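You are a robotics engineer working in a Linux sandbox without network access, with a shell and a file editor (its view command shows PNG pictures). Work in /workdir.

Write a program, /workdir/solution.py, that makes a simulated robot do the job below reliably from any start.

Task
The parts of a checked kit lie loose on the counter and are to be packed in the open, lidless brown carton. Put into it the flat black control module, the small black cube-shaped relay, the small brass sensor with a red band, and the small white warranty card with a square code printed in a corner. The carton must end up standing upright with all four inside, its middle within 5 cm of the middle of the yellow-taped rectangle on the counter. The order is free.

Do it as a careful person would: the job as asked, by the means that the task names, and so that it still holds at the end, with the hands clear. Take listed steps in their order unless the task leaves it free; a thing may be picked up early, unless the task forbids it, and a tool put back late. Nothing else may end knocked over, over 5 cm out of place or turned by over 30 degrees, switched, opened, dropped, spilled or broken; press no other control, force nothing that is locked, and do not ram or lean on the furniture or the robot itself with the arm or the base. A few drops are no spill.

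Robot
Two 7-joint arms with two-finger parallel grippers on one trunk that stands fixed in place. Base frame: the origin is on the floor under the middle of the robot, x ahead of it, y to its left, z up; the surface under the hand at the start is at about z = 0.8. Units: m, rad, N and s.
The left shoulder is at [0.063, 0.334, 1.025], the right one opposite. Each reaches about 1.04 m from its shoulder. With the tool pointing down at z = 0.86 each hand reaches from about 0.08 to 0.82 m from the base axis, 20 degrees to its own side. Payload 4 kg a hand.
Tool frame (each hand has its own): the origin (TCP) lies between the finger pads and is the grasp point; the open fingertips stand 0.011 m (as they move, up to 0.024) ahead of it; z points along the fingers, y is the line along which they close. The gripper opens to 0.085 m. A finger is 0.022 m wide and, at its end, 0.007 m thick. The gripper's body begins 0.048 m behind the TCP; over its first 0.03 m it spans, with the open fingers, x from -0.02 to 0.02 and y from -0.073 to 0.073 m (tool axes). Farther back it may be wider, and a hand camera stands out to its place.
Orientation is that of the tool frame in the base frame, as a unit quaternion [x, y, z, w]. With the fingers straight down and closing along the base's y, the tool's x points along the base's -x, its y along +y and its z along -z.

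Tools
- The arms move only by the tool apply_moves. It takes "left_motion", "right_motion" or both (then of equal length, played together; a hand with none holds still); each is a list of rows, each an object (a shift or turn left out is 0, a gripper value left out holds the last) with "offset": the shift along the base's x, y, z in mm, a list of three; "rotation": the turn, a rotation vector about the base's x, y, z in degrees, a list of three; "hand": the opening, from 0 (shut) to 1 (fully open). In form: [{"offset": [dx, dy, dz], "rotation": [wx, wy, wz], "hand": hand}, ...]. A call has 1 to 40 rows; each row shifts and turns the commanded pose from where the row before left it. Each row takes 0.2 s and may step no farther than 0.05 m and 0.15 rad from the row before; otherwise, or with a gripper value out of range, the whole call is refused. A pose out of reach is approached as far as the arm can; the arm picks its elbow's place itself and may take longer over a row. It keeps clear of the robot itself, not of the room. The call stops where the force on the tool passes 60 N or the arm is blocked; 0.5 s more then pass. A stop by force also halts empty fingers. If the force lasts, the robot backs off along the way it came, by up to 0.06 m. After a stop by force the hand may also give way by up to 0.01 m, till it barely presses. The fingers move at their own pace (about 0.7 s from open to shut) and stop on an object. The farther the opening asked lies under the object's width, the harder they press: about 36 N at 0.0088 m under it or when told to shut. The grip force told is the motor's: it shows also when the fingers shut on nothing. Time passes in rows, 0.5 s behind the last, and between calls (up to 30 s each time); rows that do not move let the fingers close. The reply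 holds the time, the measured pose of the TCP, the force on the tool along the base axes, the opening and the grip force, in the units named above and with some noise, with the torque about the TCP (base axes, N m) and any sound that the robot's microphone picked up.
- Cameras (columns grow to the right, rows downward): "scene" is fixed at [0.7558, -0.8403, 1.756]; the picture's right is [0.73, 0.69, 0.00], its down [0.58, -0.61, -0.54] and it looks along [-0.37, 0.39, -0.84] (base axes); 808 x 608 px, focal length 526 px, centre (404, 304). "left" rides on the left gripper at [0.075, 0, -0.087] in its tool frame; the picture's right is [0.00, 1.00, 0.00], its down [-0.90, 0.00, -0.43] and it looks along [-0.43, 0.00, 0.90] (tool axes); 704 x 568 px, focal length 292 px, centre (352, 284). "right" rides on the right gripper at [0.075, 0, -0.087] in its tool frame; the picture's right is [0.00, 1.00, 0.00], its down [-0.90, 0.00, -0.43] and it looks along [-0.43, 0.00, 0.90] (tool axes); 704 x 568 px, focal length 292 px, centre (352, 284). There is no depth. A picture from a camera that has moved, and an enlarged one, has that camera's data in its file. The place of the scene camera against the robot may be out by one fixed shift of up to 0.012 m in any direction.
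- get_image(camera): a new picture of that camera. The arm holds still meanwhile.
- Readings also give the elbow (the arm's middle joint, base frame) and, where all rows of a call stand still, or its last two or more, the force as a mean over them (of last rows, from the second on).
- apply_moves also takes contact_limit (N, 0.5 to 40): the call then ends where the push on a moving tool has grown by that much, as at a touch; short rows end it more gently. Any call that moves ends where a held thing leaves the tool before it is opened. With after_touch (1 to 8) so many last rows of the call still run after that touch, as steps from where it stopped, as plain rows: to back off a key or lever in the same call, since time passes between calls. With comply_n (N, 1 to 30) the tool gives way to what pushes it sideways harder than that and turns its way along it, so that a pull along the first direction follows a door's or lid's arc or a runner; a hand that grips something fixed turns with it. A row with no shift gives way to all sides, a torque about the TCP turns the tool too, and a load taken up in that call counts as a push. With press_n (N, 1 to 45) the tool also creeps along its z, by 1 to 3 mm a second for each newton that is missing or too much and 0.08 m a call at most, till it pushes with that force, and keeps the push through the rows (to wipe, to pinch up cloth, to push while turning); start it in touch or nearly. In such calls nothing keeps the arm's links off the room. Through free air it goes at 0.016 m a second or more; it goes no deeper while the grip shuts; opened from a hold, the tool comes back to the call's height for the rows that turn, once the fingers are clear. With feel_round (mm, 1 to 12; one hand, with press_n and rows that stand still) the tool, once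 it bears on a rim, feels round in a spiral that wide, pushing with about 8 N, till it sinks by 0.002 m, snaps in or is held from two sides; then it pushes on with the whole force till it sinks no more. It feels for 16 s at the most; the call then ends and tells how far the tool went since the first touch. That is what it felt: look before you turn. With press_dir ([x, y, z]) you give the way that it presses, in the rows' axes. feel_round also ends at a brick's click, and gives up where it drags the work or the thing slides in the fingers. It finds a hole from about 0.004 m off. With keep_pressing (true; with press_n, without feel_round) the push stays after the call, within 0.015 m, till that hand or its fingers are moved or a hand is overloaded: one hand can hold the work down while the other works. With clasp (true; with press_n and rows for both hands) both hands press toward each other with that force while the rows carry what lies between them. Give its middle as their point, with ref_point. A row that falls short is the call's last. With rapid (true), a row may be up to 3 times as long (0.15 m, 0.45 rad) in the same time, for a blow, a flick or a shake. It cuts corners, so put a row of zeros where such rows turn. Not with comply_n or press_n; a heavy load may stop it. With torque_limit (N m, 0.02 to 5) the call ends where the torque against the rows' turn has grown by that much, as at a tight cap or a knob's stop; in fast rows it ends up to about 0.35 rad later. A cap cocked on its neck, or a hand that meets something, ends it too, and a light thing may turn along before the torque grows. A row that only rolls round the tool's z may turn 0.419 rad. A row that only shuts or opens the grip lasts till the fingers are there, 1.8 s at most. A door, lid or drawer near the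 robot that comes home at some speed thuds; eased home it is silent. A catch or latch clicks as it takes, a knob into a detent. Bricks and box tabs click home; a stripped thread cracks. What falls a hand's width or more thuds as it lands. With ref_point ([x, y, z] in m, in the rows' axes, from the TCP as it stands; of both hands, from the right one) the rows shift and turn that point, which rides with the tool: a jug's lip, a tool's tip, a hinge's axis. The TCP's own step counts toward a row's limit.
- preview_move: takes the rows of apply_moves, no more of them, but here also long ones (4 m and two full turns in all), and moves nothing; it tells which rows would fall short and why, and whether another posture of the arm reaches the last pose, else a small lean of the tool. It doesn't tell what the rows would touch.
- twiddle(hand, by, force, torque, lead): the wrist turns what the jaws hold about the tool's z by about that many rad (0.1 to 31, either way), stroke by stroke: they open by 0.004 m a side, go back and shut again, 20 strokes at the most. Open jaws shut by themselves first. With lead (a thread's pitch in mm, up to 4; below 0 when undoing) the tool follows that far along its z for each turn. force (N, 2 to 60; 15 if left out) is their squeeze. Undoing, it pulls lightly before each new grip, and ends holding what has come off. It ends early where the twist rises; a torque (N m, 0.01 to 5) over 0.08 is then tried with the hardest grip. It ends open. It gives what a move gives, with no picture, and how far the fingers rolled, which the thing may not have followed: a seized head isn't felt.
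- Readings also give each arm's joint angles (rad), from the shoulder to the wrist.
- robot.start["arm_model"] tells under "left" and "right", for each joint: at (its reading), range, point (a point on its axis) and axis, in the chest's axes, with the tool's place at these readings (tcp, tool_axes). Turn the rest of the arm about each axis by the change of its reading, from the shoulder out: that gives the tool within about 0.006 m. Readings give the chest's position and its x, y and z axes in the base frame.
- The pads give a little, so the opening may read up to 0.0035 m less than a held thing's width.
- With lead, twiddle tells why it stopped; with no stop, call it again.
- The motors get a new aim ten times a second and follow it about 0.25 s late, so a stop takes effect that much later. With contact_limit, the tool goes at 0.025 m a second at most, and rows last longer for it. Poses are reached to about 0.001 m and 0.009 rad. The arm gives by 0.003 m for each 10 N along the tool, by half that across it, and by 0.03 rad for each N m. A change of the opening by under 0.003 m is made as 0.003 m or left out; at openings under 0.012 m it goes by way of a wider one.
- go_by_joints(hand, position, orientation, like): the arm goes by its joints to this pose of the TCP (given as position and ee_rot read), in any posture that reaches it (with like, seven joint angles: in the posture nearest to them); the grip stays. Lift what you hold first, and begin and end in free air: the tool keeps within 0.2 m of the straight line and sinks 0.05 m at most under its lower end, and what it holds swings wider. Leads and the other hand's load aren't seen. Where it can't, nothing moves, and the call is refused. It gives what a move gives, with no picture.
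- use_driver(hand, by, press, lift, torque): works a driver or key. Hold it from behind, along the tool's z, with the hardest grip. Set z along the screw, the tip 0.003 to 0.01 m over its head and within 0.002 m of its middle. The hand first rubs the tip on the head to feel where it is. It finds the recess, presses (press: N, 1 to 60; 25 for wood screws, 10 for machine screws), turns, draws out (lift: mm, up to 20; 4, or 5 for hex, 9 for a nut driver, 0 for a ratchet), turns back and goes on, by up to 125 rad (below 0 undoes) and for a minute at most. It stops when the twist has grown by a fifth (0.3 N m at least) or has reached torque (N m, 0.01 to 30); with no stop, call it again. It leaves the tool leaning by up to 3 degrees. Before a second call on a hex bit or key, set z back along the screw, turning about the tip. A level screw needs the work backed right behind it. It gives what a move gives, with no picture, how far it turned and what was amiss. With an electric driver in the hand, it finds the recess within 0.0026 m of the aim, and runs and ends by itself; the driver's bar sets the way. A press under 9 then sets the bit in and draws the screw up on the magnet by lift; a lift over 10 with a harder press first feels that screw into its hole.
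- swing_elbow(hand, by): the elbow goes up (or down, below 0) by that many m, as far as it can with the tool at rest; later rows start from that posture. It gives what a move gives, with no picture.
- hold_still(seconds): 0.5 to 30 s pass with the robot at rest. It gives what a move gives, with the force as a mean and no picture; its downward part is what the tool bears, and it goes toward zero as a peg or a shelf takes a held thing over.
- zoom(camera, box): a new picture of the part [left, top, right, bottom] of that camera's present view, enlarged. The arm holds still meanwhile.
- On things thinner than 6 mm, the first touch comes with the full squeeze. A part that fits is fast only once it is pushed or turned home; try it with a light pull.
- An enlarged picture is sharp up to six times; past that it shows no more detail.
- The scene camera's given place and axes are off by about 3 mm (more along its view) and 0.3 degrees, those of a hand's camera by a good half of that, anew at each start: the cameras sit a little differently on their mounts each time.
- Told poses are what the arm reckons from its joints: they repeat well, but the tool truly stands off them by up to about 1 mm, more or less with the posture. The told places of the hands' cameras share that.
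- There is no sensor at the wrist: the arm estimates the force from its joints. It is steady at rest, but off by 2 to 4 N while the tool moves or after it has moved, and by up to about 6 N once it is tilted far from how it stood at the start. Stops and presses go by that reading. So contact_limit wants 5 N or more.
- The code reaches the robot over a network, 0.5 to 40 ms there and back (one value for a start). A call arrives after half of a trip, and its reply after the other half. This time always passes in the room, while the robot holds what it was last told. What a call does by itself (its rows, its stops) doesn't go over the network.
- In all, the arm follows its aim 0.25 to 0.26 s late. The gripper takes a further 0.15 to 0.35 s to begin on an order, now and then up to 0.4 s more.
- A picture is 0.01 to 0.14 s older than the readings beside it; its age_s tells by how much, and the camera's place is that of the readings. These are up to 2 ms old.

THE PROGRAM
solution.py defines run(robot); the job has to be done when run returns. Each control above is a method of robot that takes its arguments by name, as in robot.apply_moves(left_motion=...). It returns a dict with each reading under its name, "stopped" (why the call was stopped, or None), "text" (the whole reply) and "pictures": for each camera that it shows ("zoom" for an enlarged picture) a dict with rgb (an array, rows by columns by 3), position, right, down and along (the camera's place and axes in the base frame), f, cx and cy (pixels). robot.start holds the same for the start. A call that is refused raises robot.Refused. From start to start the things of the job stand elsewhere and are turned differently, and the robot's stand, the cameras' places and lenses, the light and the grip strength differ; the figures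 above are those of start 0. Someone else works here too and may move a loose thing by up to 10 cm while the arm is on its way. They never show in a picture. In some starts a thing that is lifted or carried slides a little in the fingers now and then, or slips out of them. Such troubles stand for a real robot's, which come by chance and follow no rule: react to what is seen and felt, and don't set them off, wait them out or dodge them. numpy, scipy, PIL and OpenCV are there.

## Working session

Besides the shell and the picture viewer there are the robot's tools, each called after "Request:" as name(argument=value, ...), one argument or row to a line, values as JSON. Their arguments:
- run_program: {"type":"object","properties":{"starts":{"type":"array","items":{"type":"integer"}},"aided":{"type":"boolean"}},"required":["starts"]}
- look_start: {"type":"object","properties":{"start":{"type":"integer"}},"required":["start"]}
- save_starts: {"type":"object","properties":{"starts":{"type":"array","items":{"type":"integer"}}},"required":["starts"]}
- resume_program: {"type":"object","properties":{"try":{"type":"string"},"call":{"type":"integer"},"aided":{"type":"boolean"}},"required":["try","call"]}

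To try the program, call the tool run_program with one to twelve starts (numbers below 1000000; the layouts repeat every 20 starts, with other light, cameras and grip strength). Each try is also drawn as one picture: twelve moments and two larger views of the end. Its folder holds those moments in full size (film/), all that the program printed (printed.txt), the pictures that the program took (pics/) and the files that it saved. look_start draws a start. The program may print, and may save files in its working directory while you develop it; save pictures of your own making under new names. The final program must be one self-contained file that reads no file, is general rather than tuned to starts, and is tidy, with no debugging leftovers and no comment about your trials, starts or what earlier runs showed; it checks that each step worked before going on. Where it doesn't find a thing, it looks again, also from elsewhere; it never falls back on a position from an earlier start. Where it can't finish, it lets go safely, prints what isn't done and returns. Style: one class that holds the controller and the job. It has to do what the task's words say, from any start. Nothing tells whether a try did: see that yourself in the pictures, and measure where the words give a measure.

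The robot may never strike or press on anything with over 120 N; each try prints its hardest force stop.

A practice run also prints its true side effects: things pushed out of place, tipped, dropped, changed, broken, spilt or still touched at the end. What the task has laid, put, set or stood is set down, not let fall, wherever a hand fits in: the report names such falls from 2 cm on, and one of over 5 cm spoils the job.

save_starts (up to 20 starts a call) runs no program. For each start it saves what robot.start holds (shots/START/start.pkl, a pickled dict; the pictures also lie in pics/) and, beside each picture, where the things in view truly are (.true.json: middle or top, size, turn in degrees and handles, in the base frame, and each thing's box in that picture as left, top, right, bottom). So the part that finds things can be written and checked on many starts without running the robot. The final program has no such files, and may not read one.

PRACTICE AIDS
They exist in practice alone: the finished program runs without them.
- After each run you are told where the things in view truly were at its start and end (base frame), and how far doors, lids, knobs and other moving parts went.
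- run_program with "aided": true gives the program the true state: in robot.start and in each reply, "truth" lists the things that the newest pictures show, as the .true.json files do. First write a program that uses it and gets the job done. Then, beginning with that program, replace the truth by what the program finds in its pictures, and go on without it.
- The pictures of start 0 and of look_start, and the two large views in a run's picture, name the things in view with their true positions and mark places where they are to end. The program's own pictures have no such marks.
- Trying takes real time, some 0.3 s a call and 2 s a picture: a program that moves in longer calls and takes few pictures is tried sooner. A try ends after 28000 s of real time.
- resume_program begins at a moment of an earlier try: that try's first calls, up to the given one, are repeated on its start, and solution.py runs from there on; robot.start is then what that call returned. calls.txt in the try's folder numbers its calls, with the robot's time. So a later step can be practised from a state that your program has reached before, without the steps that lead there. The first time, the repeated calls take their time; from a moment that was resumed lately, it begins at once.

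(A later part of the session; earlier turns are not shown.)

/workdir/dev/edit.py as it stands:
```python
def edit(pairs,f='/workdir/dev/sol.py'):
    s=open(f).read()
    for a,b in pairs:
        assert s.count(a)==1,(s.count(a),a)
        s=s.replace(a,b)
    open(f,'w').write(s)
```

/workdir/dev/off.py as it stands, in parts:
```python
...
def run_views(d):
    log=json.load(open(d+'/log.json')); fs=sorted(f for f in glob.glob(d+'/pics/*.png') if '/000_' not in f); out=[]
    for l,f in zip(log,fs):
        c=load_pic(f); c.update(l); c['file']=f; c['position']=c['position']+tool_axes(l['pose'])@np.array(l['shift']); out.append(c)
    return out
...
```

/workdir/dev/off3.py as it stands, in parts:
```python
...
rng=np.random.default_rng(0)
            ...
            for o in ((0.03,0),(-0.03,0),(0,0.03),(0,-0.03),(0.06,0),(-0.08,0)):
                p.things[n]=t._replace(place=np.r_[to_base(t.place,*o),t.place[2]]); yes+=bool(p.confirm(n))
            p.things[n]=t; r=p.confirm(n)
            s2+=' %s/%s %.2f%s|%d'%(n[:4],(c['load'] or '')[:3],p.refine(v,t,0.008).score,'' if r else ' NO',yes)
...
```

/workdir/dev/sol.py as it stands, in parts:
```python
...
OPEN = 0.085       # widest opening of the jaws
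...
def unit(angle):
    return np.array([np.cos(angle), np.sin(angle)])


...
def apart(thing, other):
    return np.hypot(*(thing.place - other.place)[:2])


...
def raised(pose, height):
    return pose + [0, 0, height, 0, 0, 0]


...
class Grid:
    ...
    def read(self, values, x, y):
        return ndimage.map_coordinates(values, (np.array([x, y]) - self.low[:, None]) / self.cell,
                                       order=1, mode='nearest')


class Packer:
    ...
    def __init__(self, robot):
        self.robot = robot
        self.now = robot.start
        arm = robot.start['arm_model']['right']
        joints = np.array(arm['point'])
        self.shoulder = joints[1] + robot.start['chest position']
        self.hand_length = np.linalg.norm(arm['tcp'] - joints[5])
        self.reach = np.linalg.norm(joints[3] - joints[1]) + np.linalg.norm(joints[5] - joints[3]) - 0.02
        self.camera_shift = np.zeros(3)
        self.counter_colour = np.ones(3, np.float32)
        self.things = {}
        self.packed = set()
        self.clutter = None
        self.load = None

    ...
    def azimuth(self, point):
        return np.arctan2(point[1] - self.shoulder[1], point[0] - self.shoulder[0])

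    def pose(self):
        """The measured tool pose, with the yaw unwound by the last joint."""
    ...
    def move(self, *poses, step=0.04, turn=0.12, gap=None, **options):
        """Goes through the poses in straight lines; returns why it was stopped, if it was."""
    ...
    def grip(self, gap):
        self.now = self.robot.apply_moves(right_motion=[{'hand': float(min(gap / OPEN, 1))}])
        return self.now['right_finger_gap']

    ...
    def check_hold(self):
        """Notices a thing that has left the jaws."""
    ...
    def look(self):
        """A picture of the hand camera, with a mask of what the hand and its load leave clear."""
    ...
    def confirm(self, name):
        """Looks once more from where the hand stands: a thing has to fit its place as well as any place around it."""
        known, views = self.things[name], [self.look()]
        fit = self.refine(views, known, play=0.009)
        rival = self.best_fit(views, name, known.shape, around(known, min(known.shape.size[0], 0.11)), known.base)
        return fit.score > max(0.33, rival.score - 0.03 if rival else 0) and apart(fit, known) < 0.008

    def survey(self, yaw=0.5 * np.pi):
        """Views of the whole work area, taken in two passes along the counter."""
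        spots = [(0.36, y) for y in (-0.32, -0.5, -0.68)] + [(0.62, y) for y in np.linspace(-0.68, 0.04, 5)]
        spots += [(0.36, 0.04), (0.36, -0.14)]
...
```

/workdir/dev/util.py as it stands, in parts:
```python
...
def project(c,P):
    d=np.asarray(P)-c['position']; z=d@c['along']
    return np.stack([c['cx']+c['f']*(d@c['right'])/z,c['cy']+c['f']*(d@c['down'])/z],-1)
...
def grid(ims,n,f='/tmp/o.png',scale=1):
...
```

View /tmp/o.png

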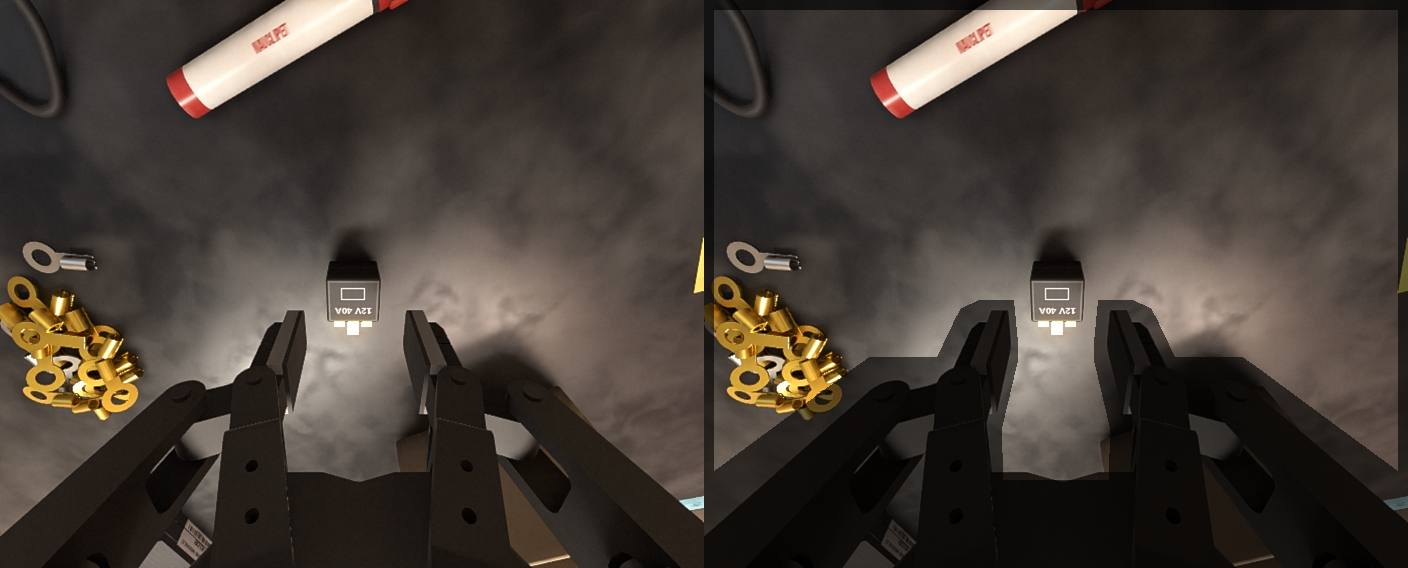

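```bash
cd /workdir; cat > /tmp/e.py <<'E'
exec(open('/workdir/dev/edit.py').read())
edit([
('''        """Looks once more from where the hand stands: a thing has to fit its place as well as any place around it."""
        known, views = self.things[name], [self.look()]
''','''        """Looks once more from where the hand stands: a thing has to fit its place as well as any place around it.

        Glare can spoil this one view, so a place that it put in doubt stands if a new search has found the same.
        """
        known = self.things[name]
        if name in self.doubted and apart(self.doubted.pop(name), known) < 0.005:
            return True
        views = [self.look()]
'''),
("""        return fit.score > max(0.33, rival.score - 0.03 if rival else 0) and apart(fit, known) < 0.008
""","""        if fit.score < max(0.33, rival.score - 0.06 if rival else 0) or apart(fit, known) > 0.008:
            self.doubted[name] = known
        return name not in self.doubted
"""),
("""        self.things = {}
""","""        self.things = {}
        self.doubted = {}
"""),
])
E
python /tmp/e.py; sed -i 's/yes+=bool(p.confirm(n))/p.doubted={}; yes+=bool(p.confirm(n))/; s/p.things\[n\]=t; r=/p.things[n]=t; p.doubted={}; r=/' dev/off3.py; (timeout 550 python dev/off3.py 'runs/009_start11[1-4]' c > /tmp/o1.txt & timeout 550 python dev/off3.py 'runs/009_start10*' c > /tmp/o2.txt; wait); cat /tmp/o1.txt /tmp/o2.txt
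cat > dev/sab.py <<'E'


class Sab(Dbg):
    """drops each thing on purpose"""
    def __init__(s, robot):
        super().__init__(robot)
        s.n = Counter(); s.rng = np.random.default_rng(int(robot.start['right_position'][0] * 1e4))

    def put_in_carton(s):
        name = s.load.name
        if s.n[name] < {'relay': 3, 'sensor': 1, 'module': 1, 'card': 1}[name]:
            s.n[name] += 1
            p = s.pose()
            if name != 'card':
                a = p[3] + (s.rng.choice([0, np.pi / 2]) if name != 'module' else 0)
                d = unit(a) * (1 if unit(a) @ unit(s.azimuth(p)) > 0 else -1)
                p[4:] = d * (s.rng.uniform(0.8, 1.1) if name != 'module' else 0.6)
                s.move(p)
            s.grip(OPEN)
            s.p('SAB dropped', name, s.pose())
            if name == 'card':
                s.move(raised(s.pose(), 0.03) - [0.04, 0, 0, 0, 0, 0])
            s.grip(0)
            s.check_hold()
        super().put_in_carton()

    def locate(s, name):
        try:
            return super().locate(name)
        finally:
            if name in s.T: s.p('TRUE', name, {k: v for k, v in s.T[name].items() if k in ('centre', 'size', 'tilt', 'yaw')})


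def run(robot):
    d = Sab(robot)
    try:
        d.run()
    finally:
        _json.dump(d.log, open('log.json', 'w'))
E
cat dev/sol.py dev/dbg.py dev/sab.py > solution.py; python -c "import ast;ast.parse(open('solution.py').read())"
```

```text
start111 0.00 0.01 0.01 0.00 0.93  sens/ 0.76|0 cart/sen 0.53|0 rela/ 0.77|0 cart/rel 0.62|0 modu/ 0.69|0 cart/mod 0.61|0 cart/ 0.71|0 card/ 0.61|0 cart/car 0.57|0
start112 0.01 0.01 0.01 0.08 0.00 0.95  sens/ 0.76|0 cart/sen 0.50|0 rela/ 0.30 NO|1 rela/ 0.68|0 cart/rel 0.52|0 modu/ 0.74|0 cart/mod 0.59|0 cart/ 0.73|0 card/ 0.71|0 cart/car 0.56|1
start113 0.00 0.01 0.02 0.04 0.01 1.00  sens/ 0.56 NO|0 sens/ 0.73|0 cart/sen 0.52|0 rela/ 0.84|0 cart/rel 0.62|0 modu/ 0.84|0 cart/mod 0.63|0 cart/ 0.72|0 card/ 0.69|0 cart/car 0.57|1
start114 0.01 0.01 0.01 0.05 0.09 0.11 0.07 0.09 0.01 0.95  sens/ 0.77|0 cart/sen 0.54|0 rela/ 0.52|0 rela/ 0.52|0 modu/ 0.72|0 cart/mod 0.66|0 rela/ 0.52|0 rela/ 0.53|0 rela/ 0.50 NO|0 rela/ 0.51|0 cart/ 0.76|0 card/ 0.65|0 cart/car 0.58|0
start102 0.00 0.01 0.05 0.00 0.93  sens/ 0.84|0 cart/sen 0.50|0 rela/ 0.85|0 cart/rel 0.52|0 modu/ 0.84|0 cart/mod 0.60|0 cart/ 0.75|0 card/ 0.68|0 cart/car 0.57|0
start105 0.00 0.00 0.00 0.00 0.97  sens/ 0.77|0 cart/sen 0.54|0 rela/ 0.84|0 cart/rel 0.62|0 modu/ 0.69|0 cart/mod 0.64|0 cart/ 0.69|0 card/ 0.73|0 cart/car 0.57|0
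start106 0.00 0.00 0.01 0.01 0.01 0.01 0.00 0.96  sens/ 0.85|0 cart/sen 0.53|0 rela/ 0.82|0 rela/ 0.94|0 cart/rel 0.65|0 modu/ 0.36|1 modu/ 0.43|2 modu/ 0.38|2 cart/mod 0.65|0 cart/ 0.70|0 card/ 0.59|0 cart/car 0.54|1
```

```bash
cd /workdir; grep -n "module" runs/009_start106/dbg.txt | grep -v "alt\|b0.830\|b0.804" | cut -c1-200 | head -20; grep "STOP" runs/009_start106/dbg.txt | cut -c1-330; grep -h "^.*take" runs/009*/dbg.txt | awk '{print $4, $(NF-1), $NF}' | sort | uniq -c | awk '{printf "%s %s %s; ", $2,$3,$4}'
```

```text
12: 48.3 #12 fit module 0 v10 b0.800 e(-0.1 0.6 -0.3) 0.72
52:157.8 #32 == pack_part module
53:165.9 #35 fit module 0 v3 b0.800 e(1.1 -0.9 -0.3) 0.80
54:173.9 #36 confirm module e(-2.3 1.0 2.0) 0.38 shift [-3.38   1.905 40.   ]
55:173.9 #36 fit module 0 v1 b0.800 e(-2.4 0.7 1.8) 0.39
56:178.3 #36 take module [ 0.418 -0.158  0.819  2.733  0.003  0.005] gap 0.0699 38.4
60:185.2 #36 TRUTH module moved [ 0.001 -0.002  0.   ]
66:186.7 #38 == pack_part module
67:194.5 #41 fit module 0 v3 b0.800 e(1.4 -0.5 0.6) 0.77
68:202.4 #42 confirm module e(-1.9 1.5 2.9) 0.41 shift [-3.22   1.925 40.   ]
69:202.4 #42 fit module 0 v1 b0.800 e(-2.0 1.4 2.4) 0.40
70:206.6 #42 take module [ 0.418 -0.16   0.819  2.694  0.002 -0.002] gap 0.0699 38.2
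75:218.4 #42 TRUTH module moved [ 0.001 -0.003  0.   ]
81:219.8 #44 == pack_part module
83:232.1 #47 fit module 0 v3 b0.800 e(0.6 -1.2 0.4) 0.73
84:240.3 #48 confirm module e(-2.4 0.8 1.6) 0.40 shift [-3.001  2.001 20.   ]
85:240.3 #48 fit module 0 v1 b0.800 e(-2.3 0.8 1.5) 0.39
86:244.3 #48 take module [ 0.419 -0.163  0.819  2.624  0.    -0.   ] gap 0.0699 38.7
90:260.3 #49 release module [ 0.335 -0.42   0.824  2.985  0.     0.006] gap 0.0699 [0.332, -0.42, 0.953]
95:267.2 #51 packed ['module', 'relay', 'sensor'] {'relay': (0.817, 0), 'sensor': (0.813, 0), 'module': (0.817, 0)}
180.6 #36 STOP stopped in row 9 (right hand): the held thing left the tool; the commanded pose is now the measured one err [-0.     0.001 -0.    -0.002 -0.004  0.001] at [ 0.417 -0.157  0.945  2.733 -0.004  0.001] gap 0.0593 F [-0.2, 0.8, -1.7] 
208.4 #42 STOP stopped in row 8 (right hand): the held thing left the tool; the commanded pose is now the measured one err [-0.    -0.     0.    -0.002  0.004 -0.001] at [ 0.418 -0.16   0.945  2.696  0.004 -0.001] gap 0.0593 F [-2.1, 0.9, -1.5] 
card 0.001 40.8; card 0.0012 38.7; card 0.0012 43.0; card 0.0015 23.9; card 0.0015 30.8; card 0.0015 39.0; card 0.0016 28.7; card 0.0016 28.8; card 0.0016 32.3; card 0.0016 39.2; carton 0.0027 19.1; carton 0.0027 19.4; carton 0.0027 33.6; carton 0.0028 24.4; carton 0.0028 34.6; carton 0.0028 35.3; carton 0.0028 37.4; carton 0.0029 23.9; carton 0.0029 33.5; carton 0.0032 26.8; carton 0.0033 25.7; module 0.0699 38.2; module 0.0699 38.4; module 0.0699 38.7; module 0.07 23.3; module 0.07 28.2; module 0.07 28.7; module 0.07 30.3; module 0.07 40.7; module 0.07 42.9; module 0.0701 38.6; module 0.0704 39.4; module 0.0715 32.1; relay 0.0279 31.0; relay 0.028 29.0; relay 0.028 39.3; relay 0.028 42.7; relay 0.0281 23.8; relay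 0.0281 28.9; relay 0.0281 31.5; relay 0.0281 39.0; relay 0.0281 39.1; sensor 0.0206 40.7; sensor 0.0207 24.1; sensor 0.0207 31.1; sensor 0.0208 28.8; sensor 0.0208 39.6; sensor 0.0208 42.8; sensor 0.0209 29.0; sensor 0.0209 31.3; sensor 0.0209 38.8; sensor 0.0439 38.5; 
```

Request:
run_program(
  starts=[123,124,126,128],
  aided=true,
)

```text
start 123: the program ran to its end; ended at 911 s after 620 calls; force stops 0; side effects: lug was pushed out of place; lug was pushed out of place; picture: runs/010_start123/film.png
truly, at the start (base frame, m): control module M 4108 middle [0.428, -0.027, 0.813], turned -124.0 degrees; open carton middle [0.45, -0.34, 0.844], turned 92.0 degrees; relay middle [0.682, -0.347, 0.813], turned -3.0 degrees; temperature sensor middle [0.607, -0.218, 0.809], turned -111.0 degrees; warranty card middle [0.47, -0.63, 0.8], its own corners [[0.413, -0.6, 0.8], [0.46, -0.694, 0.8], [0.527, -0.66, 0.8], [0.48, -0.566, 0.8]], 100% lying open; packing area top [0.695, -0.61, 0.8], turned -90.0 degrees; right catch middle [0.698, 0.042, 0.844], turned to 0.0 degrees (shut 0.0, open 110.0); cable lug middle [0.66, -0.096, 0.811], turned -95.0 degrees; cable lug middle [0.661, -0.09, 0.808], turned -27.0 degrees; cable lug middle [0.675, -0.067, 0.812], turned 69.0 degrees; cable lug middle [0.672, -0.121, 0.815], turned 172.0 degrees; cable lug middle [0.666, -0.098, 0.804], turned -139.0 degrees; cable lug middle [0.668, -0.111, 0.807], turned 96.0 degrees; cable lug middle [0.686, -0.083, 0.807], turned -44.0 degrees; cable lug middle [0.679, -0.114, 0.807], turned 95.0 degrees; cable lug middle [0.701, -0.089, 0.815], turned 156.0 degrees
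truly, at the end (base frame, m): control module M 4108 middle [0.696, -0.628, 0.817], turned 180.0 degrees; open carton middle [0.695, -0.612, 0.844], turned 90.0 degrees; relay middle [0.68, -0.354, 0.818], turned -20.0 degrees; temperature sensor middle [0.706, -0.554, 0.813], turned -85.0 degrees; warranty card middle [0.702, -0.631, 0.83], its own corners [[0.665, -0.578, 0.83], [0.664, -0.683, 0.83], [0.739, -0.684, 0.83], [0.74, -0.579, 0.83]], 100% lying open; packing area top [0.695, -0.61, 0.8], turned -90.0 degrees; weighing tub middle [0.84, -0.55, 0.843], turned -90.0 degrees; goods-in pad middle [0.695, -0.82, 0.804], turned 180.0 degrees; right catch middle [0.374, 0.264, 0.83], turned to 110.0 degrees (shut 0.0, open 110.0); mailer tuck flap middle [0.825, -0.799, 0.838], turned to 0.5 degrees (shut -17.0, open 90.0); organiser lid middle [0.602, 0.337, 0.884], turned to 147.0 degrees (shut 0.0, open 140.0); mailer tab middle [0.822, -0.82, 0.85], turned to 0.0 degrees (shut 0.0, open 150.0); left catch middle [0.375, 0.414, 0.83], turned to 110.0 degrees (shut 0.0, open 110.0); open organiser middle [0.46, 0.338, 0.821], turned -90.0 degrees; tub of nuts middle [0.95, -0.59, 0.843], turned -90.0 degrees; test button middle [0.924, -0.418, 0.855], slid to -0.0 (shut 0.0, open 0.003)
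truly, parts that move: right catch turns from 0 (shut) to 110 (open) degrees: 0 at the start, 0 to 110 on the way, 110 at the end; organiser lid turns from 0 (shut) to 140 (open) degrees: 147 at the start, -0 to 147 on the way, 147 at the end; left catch turns from 0 (shut) to 110 (open) degrees: 110 at the start, 110 to 110 on the way, 110 at the end; box lid turns from 0 (shut) to 125 (open) degrees: -0 at the start, -0 to -0 on the way, -0 at the end; left catch turns from 0 (shut) to 110 (open) degrees: 0 at the start, 0 to 0 on the way, 0 at the end; mailer tab turns from 0 (shut) to 150 (open) degrees: 0 at the start, 0 to 0 on the way, 0 at the end; mailer tuck flap turns from -17 (shut) to 90 (open) degrees: 0.5 at the start, 0.5 to 0.5 on the way, 0.5 at the end; left catch turns from 0 (shut) to 110 (open) degrees: 110 at the start, 0 to 110 on the way, 110 at the end
Setback: the sensor slipped out of the jaws.
Setback: the jaws shut to 0.0 mm, which is not the sensor.
Setback: the relay slipped out of the jaws.
Setback: the relay is not to be seen.
Setback: the module is no longer where it was.
Setback: the module slipped out of the jaws.
Setback: the sensor slipped out of the jaws.
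Setback: the relay is not to be seen.
Setback: the relay is not to be seen.
Setback: the relay is not to be seen.
Setback: the relay is not to be seen.
Setback: the card slipped out of the jaws.
Not done: the relay is not in the carton.

start 124: the program ran to its end; ended at 552 s after 318 calls; force stops 0; side effects: lug was pushed out of place; picture: runs/010_start124/film.png
truly, at the start (base frame, m): control module M 4108 middle [0.341, -0.153, 0.813], turned 75.0 degrees; open carton middle [0.557, -0.375, 0.844], turned -15.0 degrees; relay middle [0.639, -0.178, 0.813], turned 170.0 degrees; temperature sensor middle [0.655, -0.588, 0.809], turned -61.0 degrees; warranty card middle [0.42, -0.63, 0.8], its own corners [[0.363, -0.6, 0.8], [0.41, -0.694, 0.8], [0.477, -0.66, 0.8], [0.43, -0.566, 0.8]], 100% lying open; packing area top [0.645, -0.61, 0.8], turned -90.0 degrees; right catch middle [0.648, 0.042, 0.844], turned to 0.0 degrees (shut 0.0, open 110.0); cable lug middle [0.625, -0.067, 0.812], turned 69.0 degrees; cable lug middle [0.61, -0.096, 0.811], turned -95.0 degrees; cable lug middle [0.611, -0.09, 0.808], turned -27.0 degrees; cable lug middle [0.622, -0.122, 0.815], turned 172.0 degrees; cable lug middle [0.636, -0.083, 0.807], turned -44.0 degrees; cable lug middle [0.616, -0.098, 0.804], turned -139.0 degrees; cable lug middle [0.618, -0.111, 0.807], turned 96.0 degrees; cable lug middle [0.651, -0.089, 0.815], turned 156.0 degrees; cable lug middle [0.629, -0.114, 0.807], turned 95.0 degrees
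truly, at the end (base frame, m): control module M 4108 middle [0.646, -0.624, 0.817], turned 0.0 degrees; open carton middle [0.644, -0.61, 0.844], turned -90.0 degrees; relay middle [0.669, -0.044, 0.814], turned 170.0 degrees; temperature sensor middle [0.675, -0.554, 0.813], turned 87.0 degrees; warranty card middle [0.644, -0.628, 0.83], its own corners [[0.607, -0.575, 0.83], [0.605, -0.68, 0.83], [0.68, -0.681, 0.83], [0.682, -0.576, 0.83]], 100% lying open; packing area top [0.645, -0.61, 0.8], turned -90.0 degrees; weighing tub middle [0.79, -0.55, 0.843], turned -90.0 degrees; organiser lid middle [0.552, 0.337, 0.884], turned to 147.0 degrees (shut 0.0, open 140.0); goods-in pad middle [0.645, -0.82, 0.804], turned 180.0 degrees; right catch middle [0.324, 0.264, 0.83], turned to 110.0 degrees (shut 0.0, open 110.0); mailer tuck flap middle [0.775, -0.799, 0.838], turned to 0.5 degrees (shut -17.0, open 90.0); open organiser middle [0.41, 0.338, 0.821], turned -90.0 degrees; mailer tab middle [0.772, -0.82, 0.85], turned to 0.0 degrees (shut 0.0, open 150.0); tub of nuts middle [0.9, -0.59, 0.843], turned -90.0 degrees; test button middle [0.874, -0.418, 0.855], slid to -0.0 (shut 0.0, open 0.003); marker pen middle [0.75, -0.32, 0.809], turned -85.0 degrees
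truly, parts that move: right catch turns from 0 (shut) to 110 (open) degrees: 0 at the start, 0 to 110 on the way, 110 at the end; organiser lid turns from 0 (shut) to 140 (open) degrees: 147 at the start, -0 to 147 on the way, 147 at the end; left catch turns from 0 (shut) to 110 (open) degrees: 0 at the start, 0 to 110 on the way, 0 at the end; box lid turns from 0 (shut) to 125 (open) degrees: -0 at the start, -0 to -0 on the way, -0 at the end; mailer tab turns from 0 (shut) to 150 (open) degrees: 0 at the start, 0 to 0 on the way, 0 at the end; mailer tuck flap turns from -17 (shut) to 90 (open) degrees: 0.5 at the start, 0.5 to 0.5 on the way, 0.5 at the end; mailer lid turns from 0 (shut) to 125 (open) degrees: -0 at the start, -0 to -0 on the way, -0 at the end; test button slides from 0 (shut) to 3 (open) mm: -0 at the start, -0 to -0 on the way, -0 at the end
Setback: the sensor is no longer where it was.
Setback: the sensor slipped out of the jaws.
Setback: the relay slipped out of the jaws.
Setback: the fingers met something on their way to the relay.
Setback: the module slipped out of the jaws.
Setback: the relay slipped out of the jaws.
Setback: the fingers met something on their way to the relay.
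Setback: the fingers met something on their way to the relay.
Setback: the fingers met something on their way to the relay.
Setback: the card slipped out of the jaws.
Not done: the relay is not in the carton.

start 126: the program ran to its end; ended at 556 s after 331 calls; force stops 0; side effects: lug was pushed out of place; lug was pushed out of place; picture: runs/010_start126/film.png
truly, at the start (base frame, m): control module M 4108 middle [0.416, -0.157, 0.813], turned -23.0 degrees; open carton middle [0.336, -0.406, 0.844], turned -99.0 degrees; relay middle [0.527, -0.187, 0.813], turned -124.0 degrees; temperature sensor middle [0.604, -0.373, 0.809], turned -46.0 degrees; warranty card middle [0.37, -0.63, 0.8], its own corners [[0.313, -0.6, 0.8], [0.36, -0.694, 0.8], [0.427, -0.66, 0.8], [0.38, -0.566, 0.8]], 100% lying open; packing area top [0.595, -0.61, 0.8], turned -90.0 degrees; cable lug middle [0.56, -0.096, 0.811], turned -95.0 degrees; cable lug middle [0.561, -0.09, 0.808], turned -27.0 degrees; right catch middle [0.598, 0.042, 0.844], turned to 0.0 degrees (shut 0.0, open 110.0); cable lug middle [0.575, -0.067, 0.812], turned 69.0 degrees; cable lug middle [0.572, -0.122, 0.815], turned 172.0 degrees; cable lug middle [0.566, -0.098, 0.804], turned -139.0 degrees; cable lug middle [0.568, -0.111, 0.807], turned 96.0 degrees; cable lug middle [0.586, -0.083, 0.807], turned -44.0 degrees; cable lug middle [0.579, -0.114, 0.807], turned 95.0 degrees; cable lug middle [0.589, -0.121, 0.811], turned 127.0 degrees
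truly, at the end (base frame, m): control module M 4108 middle [0.597, -0.625, 0.817], turned 0.0 degrees; open carton middle [0.595, -0.611, 0.844], turned -90.0 degrees; relay middle [0.569, -0.55, 0.818], turned -130.0 degrees; temperature sensor middle [0.626, -0.557, 0.813], turned -90.0 degrees; warranty card middle [0.602, -0.629, 0.83], its own corners [[0.565, -0.576, 0.83], [0.564, -0.681, 0.83], [0.639, -0.682, 0.83], [0.64, -0.577, 0.83]], 100% lying open; packing area top [0.595, -0.61, 0.8], turned -90.0 degrees; weighing tub middle [0.74, -0.55, 0.843], turned -90.0 degrees; organiser lid middle [0.502, 0.337, 0.884], turned to 147.0 degrees (shut 0.0, open 140.0); goods-in pad middle [0.595, -0.82, 0.804], turned 180.0 degrees; mailer tuck flap middle [0.725, -0.799, 0.838], turned to 0.5 degrees (shut -17.0, open 90.0); open organiser middle [0.36, 0.338, 0.821], turned -90.0 degrees; mailer tab middle [0.722, -0.82, 0.85], turned to 0.0 degrees (shut 0.0, open 150.0); tub of nuts middle [0.85, -0.59, 0.843], turned -90.0 degrees; right catch middle [0.274, 0.264, 0.83], turned to 110.0 degrees (shut 0.0, open 110.0); test button middle [0.824, -0.418, 0.855], slid to -0.0 (shut 0.0, open 0.003); marker pen middle [0.7, -0.32, 0.809], turned -85.0 degrees
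truly, parts that move: right catch turns from 0 (shut) to 110 (open) degrees: 0 at the start, 0 to 110 on the way, 110 at the end; organiser lid turns from 0 (shut) to 140 (open) degrees: 147 at the start, 147 to 147 on the way, 147 at the end; left catch turns from 0 (shut) to 110 (open) degrees: 110 at the start, 110 to 110 on the way, 110 at the end; left catch turns from 0 (shut) to 110 (open) degrees: 0 at the start, 0 to 0 on the way, 0 at the end; box lid turns from 0 (shut) to 125 (open) degrees: -0 at the start, -0 to -0 on the way, -0 at the end; calculator plus key slides from 0 (shut) to 2 (open) mm: -0 at the start, -0 to -0 on the way, -0 at the end; calculator point key slides from 0 (shut) to 2 (open) mm: -0 at the start, -0 to -0 on the way, -0 at the end; organiser lid turns from 0 (shut) to 140 (open) degrees: -0 at the start, -0 to -0 on the way, -0 at the end
Setback: the sensor slipped out of the jaws.
Setback: the relay slipped out of the jaws.
Setback: the relay slipped out of the jaws.
Setback: the module slipped out of the jaws.
Setback: the relay slipped out of the jaws.
Setback: the card slipped out of the jaws.
All four are in the carton, and it stands in the rectangle.

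start 128: the program ran to its end; ended at 812 s after 569 calls; force stops 0; side effects: none; picture: runs/010_start128/film.png
truly, at the start (base frame, m): control module M 4108 middle [0.478, 0.037, 0.813], turned -69.0 degrees; open carton middle [0.516, -0.314, 0.844], turned 1.0 degrees; relay middle [0.555, -0.068, 0.813], turned 20.0 degrees; temperature sensor middle [0.744, -0.228, 0.809], turned -172.0 degrees; warranty card middle [0.47, -0.58, 0.8], its own corners [[0.413, -0.55, 0.8], [0.46, -0.644, 0.8], [0.527, -0.61, 0.8], [0.48, -0.516, 0.8]], 100% lying open; packing area top [0.695, -0.56, 0.8], turned -90.0 degrees; right catch middle [0.698, 0.092, 0.844], turned to 0.0 degrees (shut 0.0, open 110.0); cable lug middle [0.66, -0.046, 0.811], turned -95.0 degrees; cable lug middle [0.675, -0.017, 0.812], turned 69.0 degrees; cable lug middle [0.661, -0.04, 0.808], turned -27.0 degrees; cable lug middle [0.672, -0.072, 0.815], turned 172.0 degrees; cable lug middle [0.686, -0.033, 0.807], turned -44.0 degrees; cable lug middle [0.666, -0.048, 0.804], turned -139.0 degrees; cable lug middle [0.668, -0.061, 0.807], turned 96.0 degrees; cable lug middle [0.701, -0.039, 0.815], turned 156.0 degrees; cable lug middle [0.679, -0.064, 0.807], turned 95.0 degrees
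truly, at the end (base frame, m): control module M 4108 middle [0.695, -0.581, 0.817], turned 0.0 degrees; open carton middle [0.696, -0.559, 0.844], turned 90.0 degrees; relay middle [0.604, -0.056, 0.818], turned 10.0 degrees; temperature sensor middle [0.725, -0.508, 0.813], turned -91.0 degrees; warranty card middle [0.702, -0.579, 0.83], its own corners [[0.665, -0.526, 0.83], [0.663, -0.631, 0.83], [0.738, -0.632, 0.83], [0.74, -0.527, 0.83]], 99% lying open; packing area top [0.695, -0.56, 0.8], turned -90.0 degrees; weighing tub middle [0.84, -0.5, 0.843], turned -90.0 degrees; right catch middle [0.374, 0.314, 0.83], turned to 110.0 degrees (shut 0.0, open 110.0); goods-in pad middle [0.695, -0.77, 0.804], turned 180.0 degrees; mailer tab middle [0.822, -0.77, 0.85], turned to 0.0 degrees (shut 0.0, open 150.0); tub of nuts middle [0.95, -0.54, 0.843], turned -90.0 degrees; organiser lid middle [0.602, 0.387, 0.884], turned to 147.0 degrees (shut 0.0, open 140.0); test button middle [0.924, -0.368, 0.855], slid to -0.0 (shut 0.0, open 0.003); marker pen middle [0.8, -0.27, 0.809], turned -85.0 degrees; open organiser middle [0.46, 0.388, 0.821], turned -90.0 degrees; tester power switch middle [0.919, -0.324, 0.867], turned to 0.0 degrees (shut 0.0, open 44.0)
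truly, parts that move: right catch turns from 0 (shut) to 110 (open) degrees: 0 at the start, 0 to 110 on the way, 110 at the end; organiser lid turns from 0 (shut) to 140 (open) degrees: 147 at the start, 147 to 147 on the way, 147 at the end; left catch turns from 0 (shut) to 110 (open) degrees: 0 at the start, 0 to 110 on the way, 0 at the end; box lid turns from 0 (shut) to 125 (open) degrees: -0 at the start, -0 to -0 on the way, -0 at the end; mailer tab turns from 0 (shut) to 150 (open) degrees: 0 at the start, 0 to 0 on the way, 0 at the end; mailer lid turns from 0 (shut) to 125 (open) degrees: -0 at the start, -0 to -0 on the way, -0 at the end; mailer tuck flap turns from -17 (shut) to 90 (open) degrees: 0.5 at the start, 0.5 to 0.5 on the way, 0.5 at the end; test button slides from 0 (shut) to 3 (open) mm: -0 at the start, -0 to -0 on the way, -0 at the end
Setback: the sensor slipped out of the jaws.
Setback: the relay slipped out of the jaws.
Setback: the relay is not to be seen.
Setback: the module slipped out of the jaws.
Setback: the relay is not to be seen.
Setback: the relay is not to be seen.
Setback: the relay is not to be seen.
Setback: the relay is not to be seen.
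Setback: the card slipped out of the jaws.
Not done: the relay is not in the carton.
```

```bash
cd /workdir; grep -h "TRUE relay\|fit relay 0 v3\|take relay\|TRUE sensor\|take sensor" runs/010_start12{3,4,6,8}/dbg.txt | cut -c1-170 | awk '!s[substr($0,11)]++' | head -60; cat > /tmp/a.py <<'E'
exec(open('/workdir/dev/off.py').read())
ims=[]
for r in (123,124,126,128):
    vs=run_views(f'/workdir/runs/010_start{r}'); last=None; n=0
    for i,c in enumerate(vs):
        if 'relay' not in c['truth']: continue
        t=c['truth']['relay']; P=np.array(t['centre'])
        if c['tag'].endswith('locate') and np.hypot(*(P[:2]-c['pose'][:2]))<0.09 and c['pose'][2]<0.98:
            if last is None or np.abs(P-last).max()>0.003: n=0; last=P
            if n<2 and t.get('tilt',0)>10:
                u,v=project(c,P).astype(int); ims.append(cv2.resize(c['rgb'][max(v-45,0):v+45,max(u-45,0):u+45],(270,270),interpolation=cv2.INTER_CUBIC)); print(r,i,P,t.get('tilt'),t['size'])
            n+=1
grid(ims,4)
E
python /tmp/a.py
```

```text
 66.2 #15 TRUE sensor {'centre': [0.607, -0.218, 0.809], 'size': [0.021, 0.044, 0.018], 'yaw': -111.0, 'tilt': 0}
 75.5 #16 take sensor [ 0.602 -0.216  0.828  2.767  0.    -0.   ] gap 0.0207 35.6
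 95.8 #21 TRUE sensor {'centre': [0.643, -0.096, 0.809], 'size': [0.021, 0.044, 0.018], 'yaw': 35.0, 'tilt': 180}
108.3 #22 take sensor [ 0.632 -0.081  0.832  2.156  0.293 -0.433] gap 0.0139 0.0
124.4 #27 fit relay 0 v3 b0.800 e(0.0 0.5 -0.1) 0.84
124.4 #27 TRUE relay {'centre': [0.682, -0.347, 0.813], 'size': [0.028, 0.037, 0.026], 'yaw': -3.0, 'tilt': 0}
134.1 #28 take relay [ 0.682 -0.35   0.827  1.518  0.007 -0.002] gap 0.0279 35.7
158.7 #33 fit relay 0 v3 b0.800 e(-2.9 -6.0 179.3) 0.42
199.3 #46 fit relay 0 v3 b0.800 e(1.2 5.1 0.1) 0.44
232.4 #59 fit relay 0 v3 b0.800 e(-2.6 -5.7 -179.1) 0.41
232.4 #59 TRUE relay {'centre': [0.68, -0.354, 0.818], 'size': [0.028, 0.037, 0.026], 'yaw': -20.0, 'tilt': 90}
298.7 #76 TRUE sensor {'centre': [0.65, -0.107, 0.81], 'size': [0.021, 0.044, 0.018], 'yaw': 38.0, 'tilt': 168}
310.8 #77 take sensor [ 0.649 -0.108  0.832  3.79   0.071  0.051] gap 0.0364 36.1
326.5 #82 TRUE sensor {'centre': [0.645, -0.118, 0.809], 'size': [0.021, 0.044, 0.018], 'yaw': -25.0, 'tilt': 180}
339.9 #83 take sensor [ 0.641 -0.126  0.83   4.286  0.217  0.474] gap 0.0207 36.3
374.2 #89 fit relay 0 v3 b0.800 e(-2.8 -5.6 -179.7) 0.44
410.1 #102 fit relay 0 v3 b0.800 e(-2.9 -5.7 -180.0) 0.44
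447.7 #115 fit relay 0 v3 b0.800 e(-3.1 -5.7 177.7) 0.45
447.7 #115 TRUE relay {'centre': [0.68, -0.354, 0.818], 'size': [0.028, 0.037, 0.026], 'yaw': -20.0, 'tilt': 90}
462.6 #120 fit relay 0 v3 b0.800 e(-2.8 -6.1 -178.7) 0.43
498.2 #133 fit relay 0 v3 b0.800 e(-2.9 -5.6 178.7) 0.44
536.9 #146 fit relay 0 v3 b0.800 e(-3.1 -5.4 179.3) 0.45
592.6 #158 fit relay 0 v3 b0.800 e(-2.9 -5.3 -179.4) 0.43
628.5 #171 fit relay 0 v3 b0.800 e(-2.6 -5.8 -179.8) 0.42
666.7 #184 fit relay 0 v3 b0.800 e(-2.8 -5.5 -179.1) 0.43
681.0 #189 fit relay 0 v3 b0.800 e(1.0 5.3 0.4) 0.44
716.8 #202 fit relay 0 v3 b0.800 e(-2.6 -5.2 -179.1) 0.44
750.3 #215 fit relay 0 v3 b0.800 e(-2.8 -5.7 -179.7) 0.45
 54.7 #15 TRUE sensor {'centre': [0.655, -0.588, 0.809], 'size': [0.021, 0.044, 0.018], 'yaw': -61.0, 'tilt': 0}
 78.4 #21 TRUE sensor {'centre': [0.695, -0.523, 0.809], 'size': [0.021, 0.044, 0.018], 'yaw': -61.0, 'tilt': 0}
 87.6 #22 take sensor [ 0.692 -0.524  0.828  3.624  0.002 -0.008] gap 0.0211 26.9
115.3 #27 fit relay 0 v3 b0.800 e(1.1 0.9 0.1) 0.89
115.3 #27 TRUE relay {'centre': [0.639, -0.178, 0.813], 'size': [0.028, 0.037, 0.026], 'yaw': 170.0, 'tilt': 0}
124.3 #28 take relay [ 0.641 -0.172  0.827  4.533  0.     0.   ] gap 0.0281 27.2
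155.1 #33 fit relay 0 v3 b0.800 e(-2.7 -5.8 -89.9) 0.59
155.1 #33 TRUE relay {'centre': [0.716, -0.093, 0.815], 'size': [0.028, 0.037, 0.026], 'yaw': -179.0, 'tilt': 94}
267.1 #52 TRUE sensor {'centre': [0.741, -0.504, 0.809], 'size': [0.021, 0.044, 0.018], 'yaw': -89.0, 'tilt': 0}
276.5 #53 take sensor [ 0.734 -0.504  0.829  3.158  0.178 -0.003] gap 0.0209 27.1
309.7 #59 fit relay 0 v3 b0.800 e(16.1 -2.0 -107.4) 0.92
319.3 #60 take relay [ 0.734 -0.096  0.827  2.852  0.087 -0.027] gap 0.0281 26.8
342.3 #65 fit relay 0 v3 b0.800 e(-0.6 -0.1 76.4) 0.61
342.3 #65 TRUE relay {'centre': [0.669, -0.044, 0.814], 'size': [0.028, 0.037, 0.026], 'yaw': 170.0, 'tilt': 90}
364.1 #71 fit relay 0 v3 b0.800 e(-0.5 -1.0 75.6) 0.68
385.1 #77 fit relay 0 v3 b0.800 e(-0.6 -0.8 75.8) 0.64
 55.5 #15 TRUE sensor {'centre': [0.604, -0.373, 0.809], 'size': [0.021, 0.044, 0.018], 'yaw': -46.0, 'tilt': 0}
 64.9 #16 take sensor [ 0.602 -0.377  0.828  3.895  0.002  0.001] gap 0.0208 27.7
 94.9 #21 TRUE sensor {'centre': [0.582, -0.347, 0.809], 'size': [0.021, 0.044, 0.018], 'yaw': 131.0, 'tilt': 120}
103.7 #22 take sensor [ 0.58  -0.351  0.828  3.833  0.003 -0.001] gap 0.0208 27.2
133.5 #28 fit relay 0 v3 b0.800 e(0.7 -1.5 -0.6) 0.91
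133.5 #28 TRUE relay {'centre': [0.527, -0.187, 0.813], 'size': [0.028, 0.037, 0.026], 'yaw': -124.0, 'tilt': 0}
142.4 #29 take relay [ 0.524 -0.185  0.827  2.536 -0.001 -0.002] gap 0.0281 27.5
170.4 #34 fit relay 0 v3 b0.800 e(1.2 -1.3 -0.2) 0.64
170.4 #34 TRUE relay {'centre': [0.556, -0.124, 0.815], 'size': [0.028, 0.037, 0.026], 'yaw': -110.0, 'tilt': 86}
182.1 #35 take relay [ 0.56  -0.127  0.831  4.057  0.011  0.001] gap 0.0373 28.1
292.8 #53 fit relay 0 v3 b0.800 e(1.3 -0.8 -148.6) 0.67
292.8 #53 TRUE relay {'centre': [0.539, -0.127, 0.814], 'size': [0.028, 0.037, 0.026], 'yaw': 20.0, 'tilt': 90}
304.1 #54 take relay [ 0.541 -0.128  0.826  4.041  0.007  0.003] gap 0.037 28.1
331.4 #59 fit relay 0 v3 b0.800 e(65.3 231.7 67.7) 0.33
369.4 #72 fit relay 0 v3 b0.800 e(1.2 -1.8 90.7) 0.72
369.4 #72 TRUE relay {'centre': [0.519, -0.305, 0.814], 'size': [0.028, 0.037, 0.026], 'yaw': 125.0, 'tilt': 90}
123 30 [ 0.68  -0.354  0.818] 90 [0.028, 0.037, 0.026]
123 31 [ 0.68  -0.354  0.818] 90 [0.028, 0.037, 0.026]
124 56 [ 0.716 -0.093  0.815] 94 [0.028, 0.037, 0.026]
124 57 [ 0.716 -0.093  0.815] 94 [0.028, 0.037, 0.026]
124 63 [ 0.669 -0.044  0.814] 90 [0.028, 0.037, 0.026]
124 64 [ 0.669 -0.044  0.814] 90 [0.028, 0.037, 0.026]
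126 32 [ 0.556 -0.124  0.815] 86 [0.028, 0.037, 0.026]
126 33 [ 0.556 -0.124  0.815] 86 [0.028, 0.037, 0.026]
126 37 [ 0.539 -0.127  0.814] 90 [0.028, 0.037, 0.026]
126 43 [ 0.539 -0.127  0.814] 90 [0.028, 0.037, 0.026]
126 69 [ 0.519 -0.305  0.814] 90 [0.028, 0.037, 0.026]
126 70 [ 0.519 -0.305  0.814] 90 [0.028, 0.037, 0.026]
128 32 [ 0.604 -0.056  0.818] 90 [0.028, 0.037, 0.026]
128 45 [ 0.604 -0.056  0.818] 90 [0.028, 0.037, 0.026]
```

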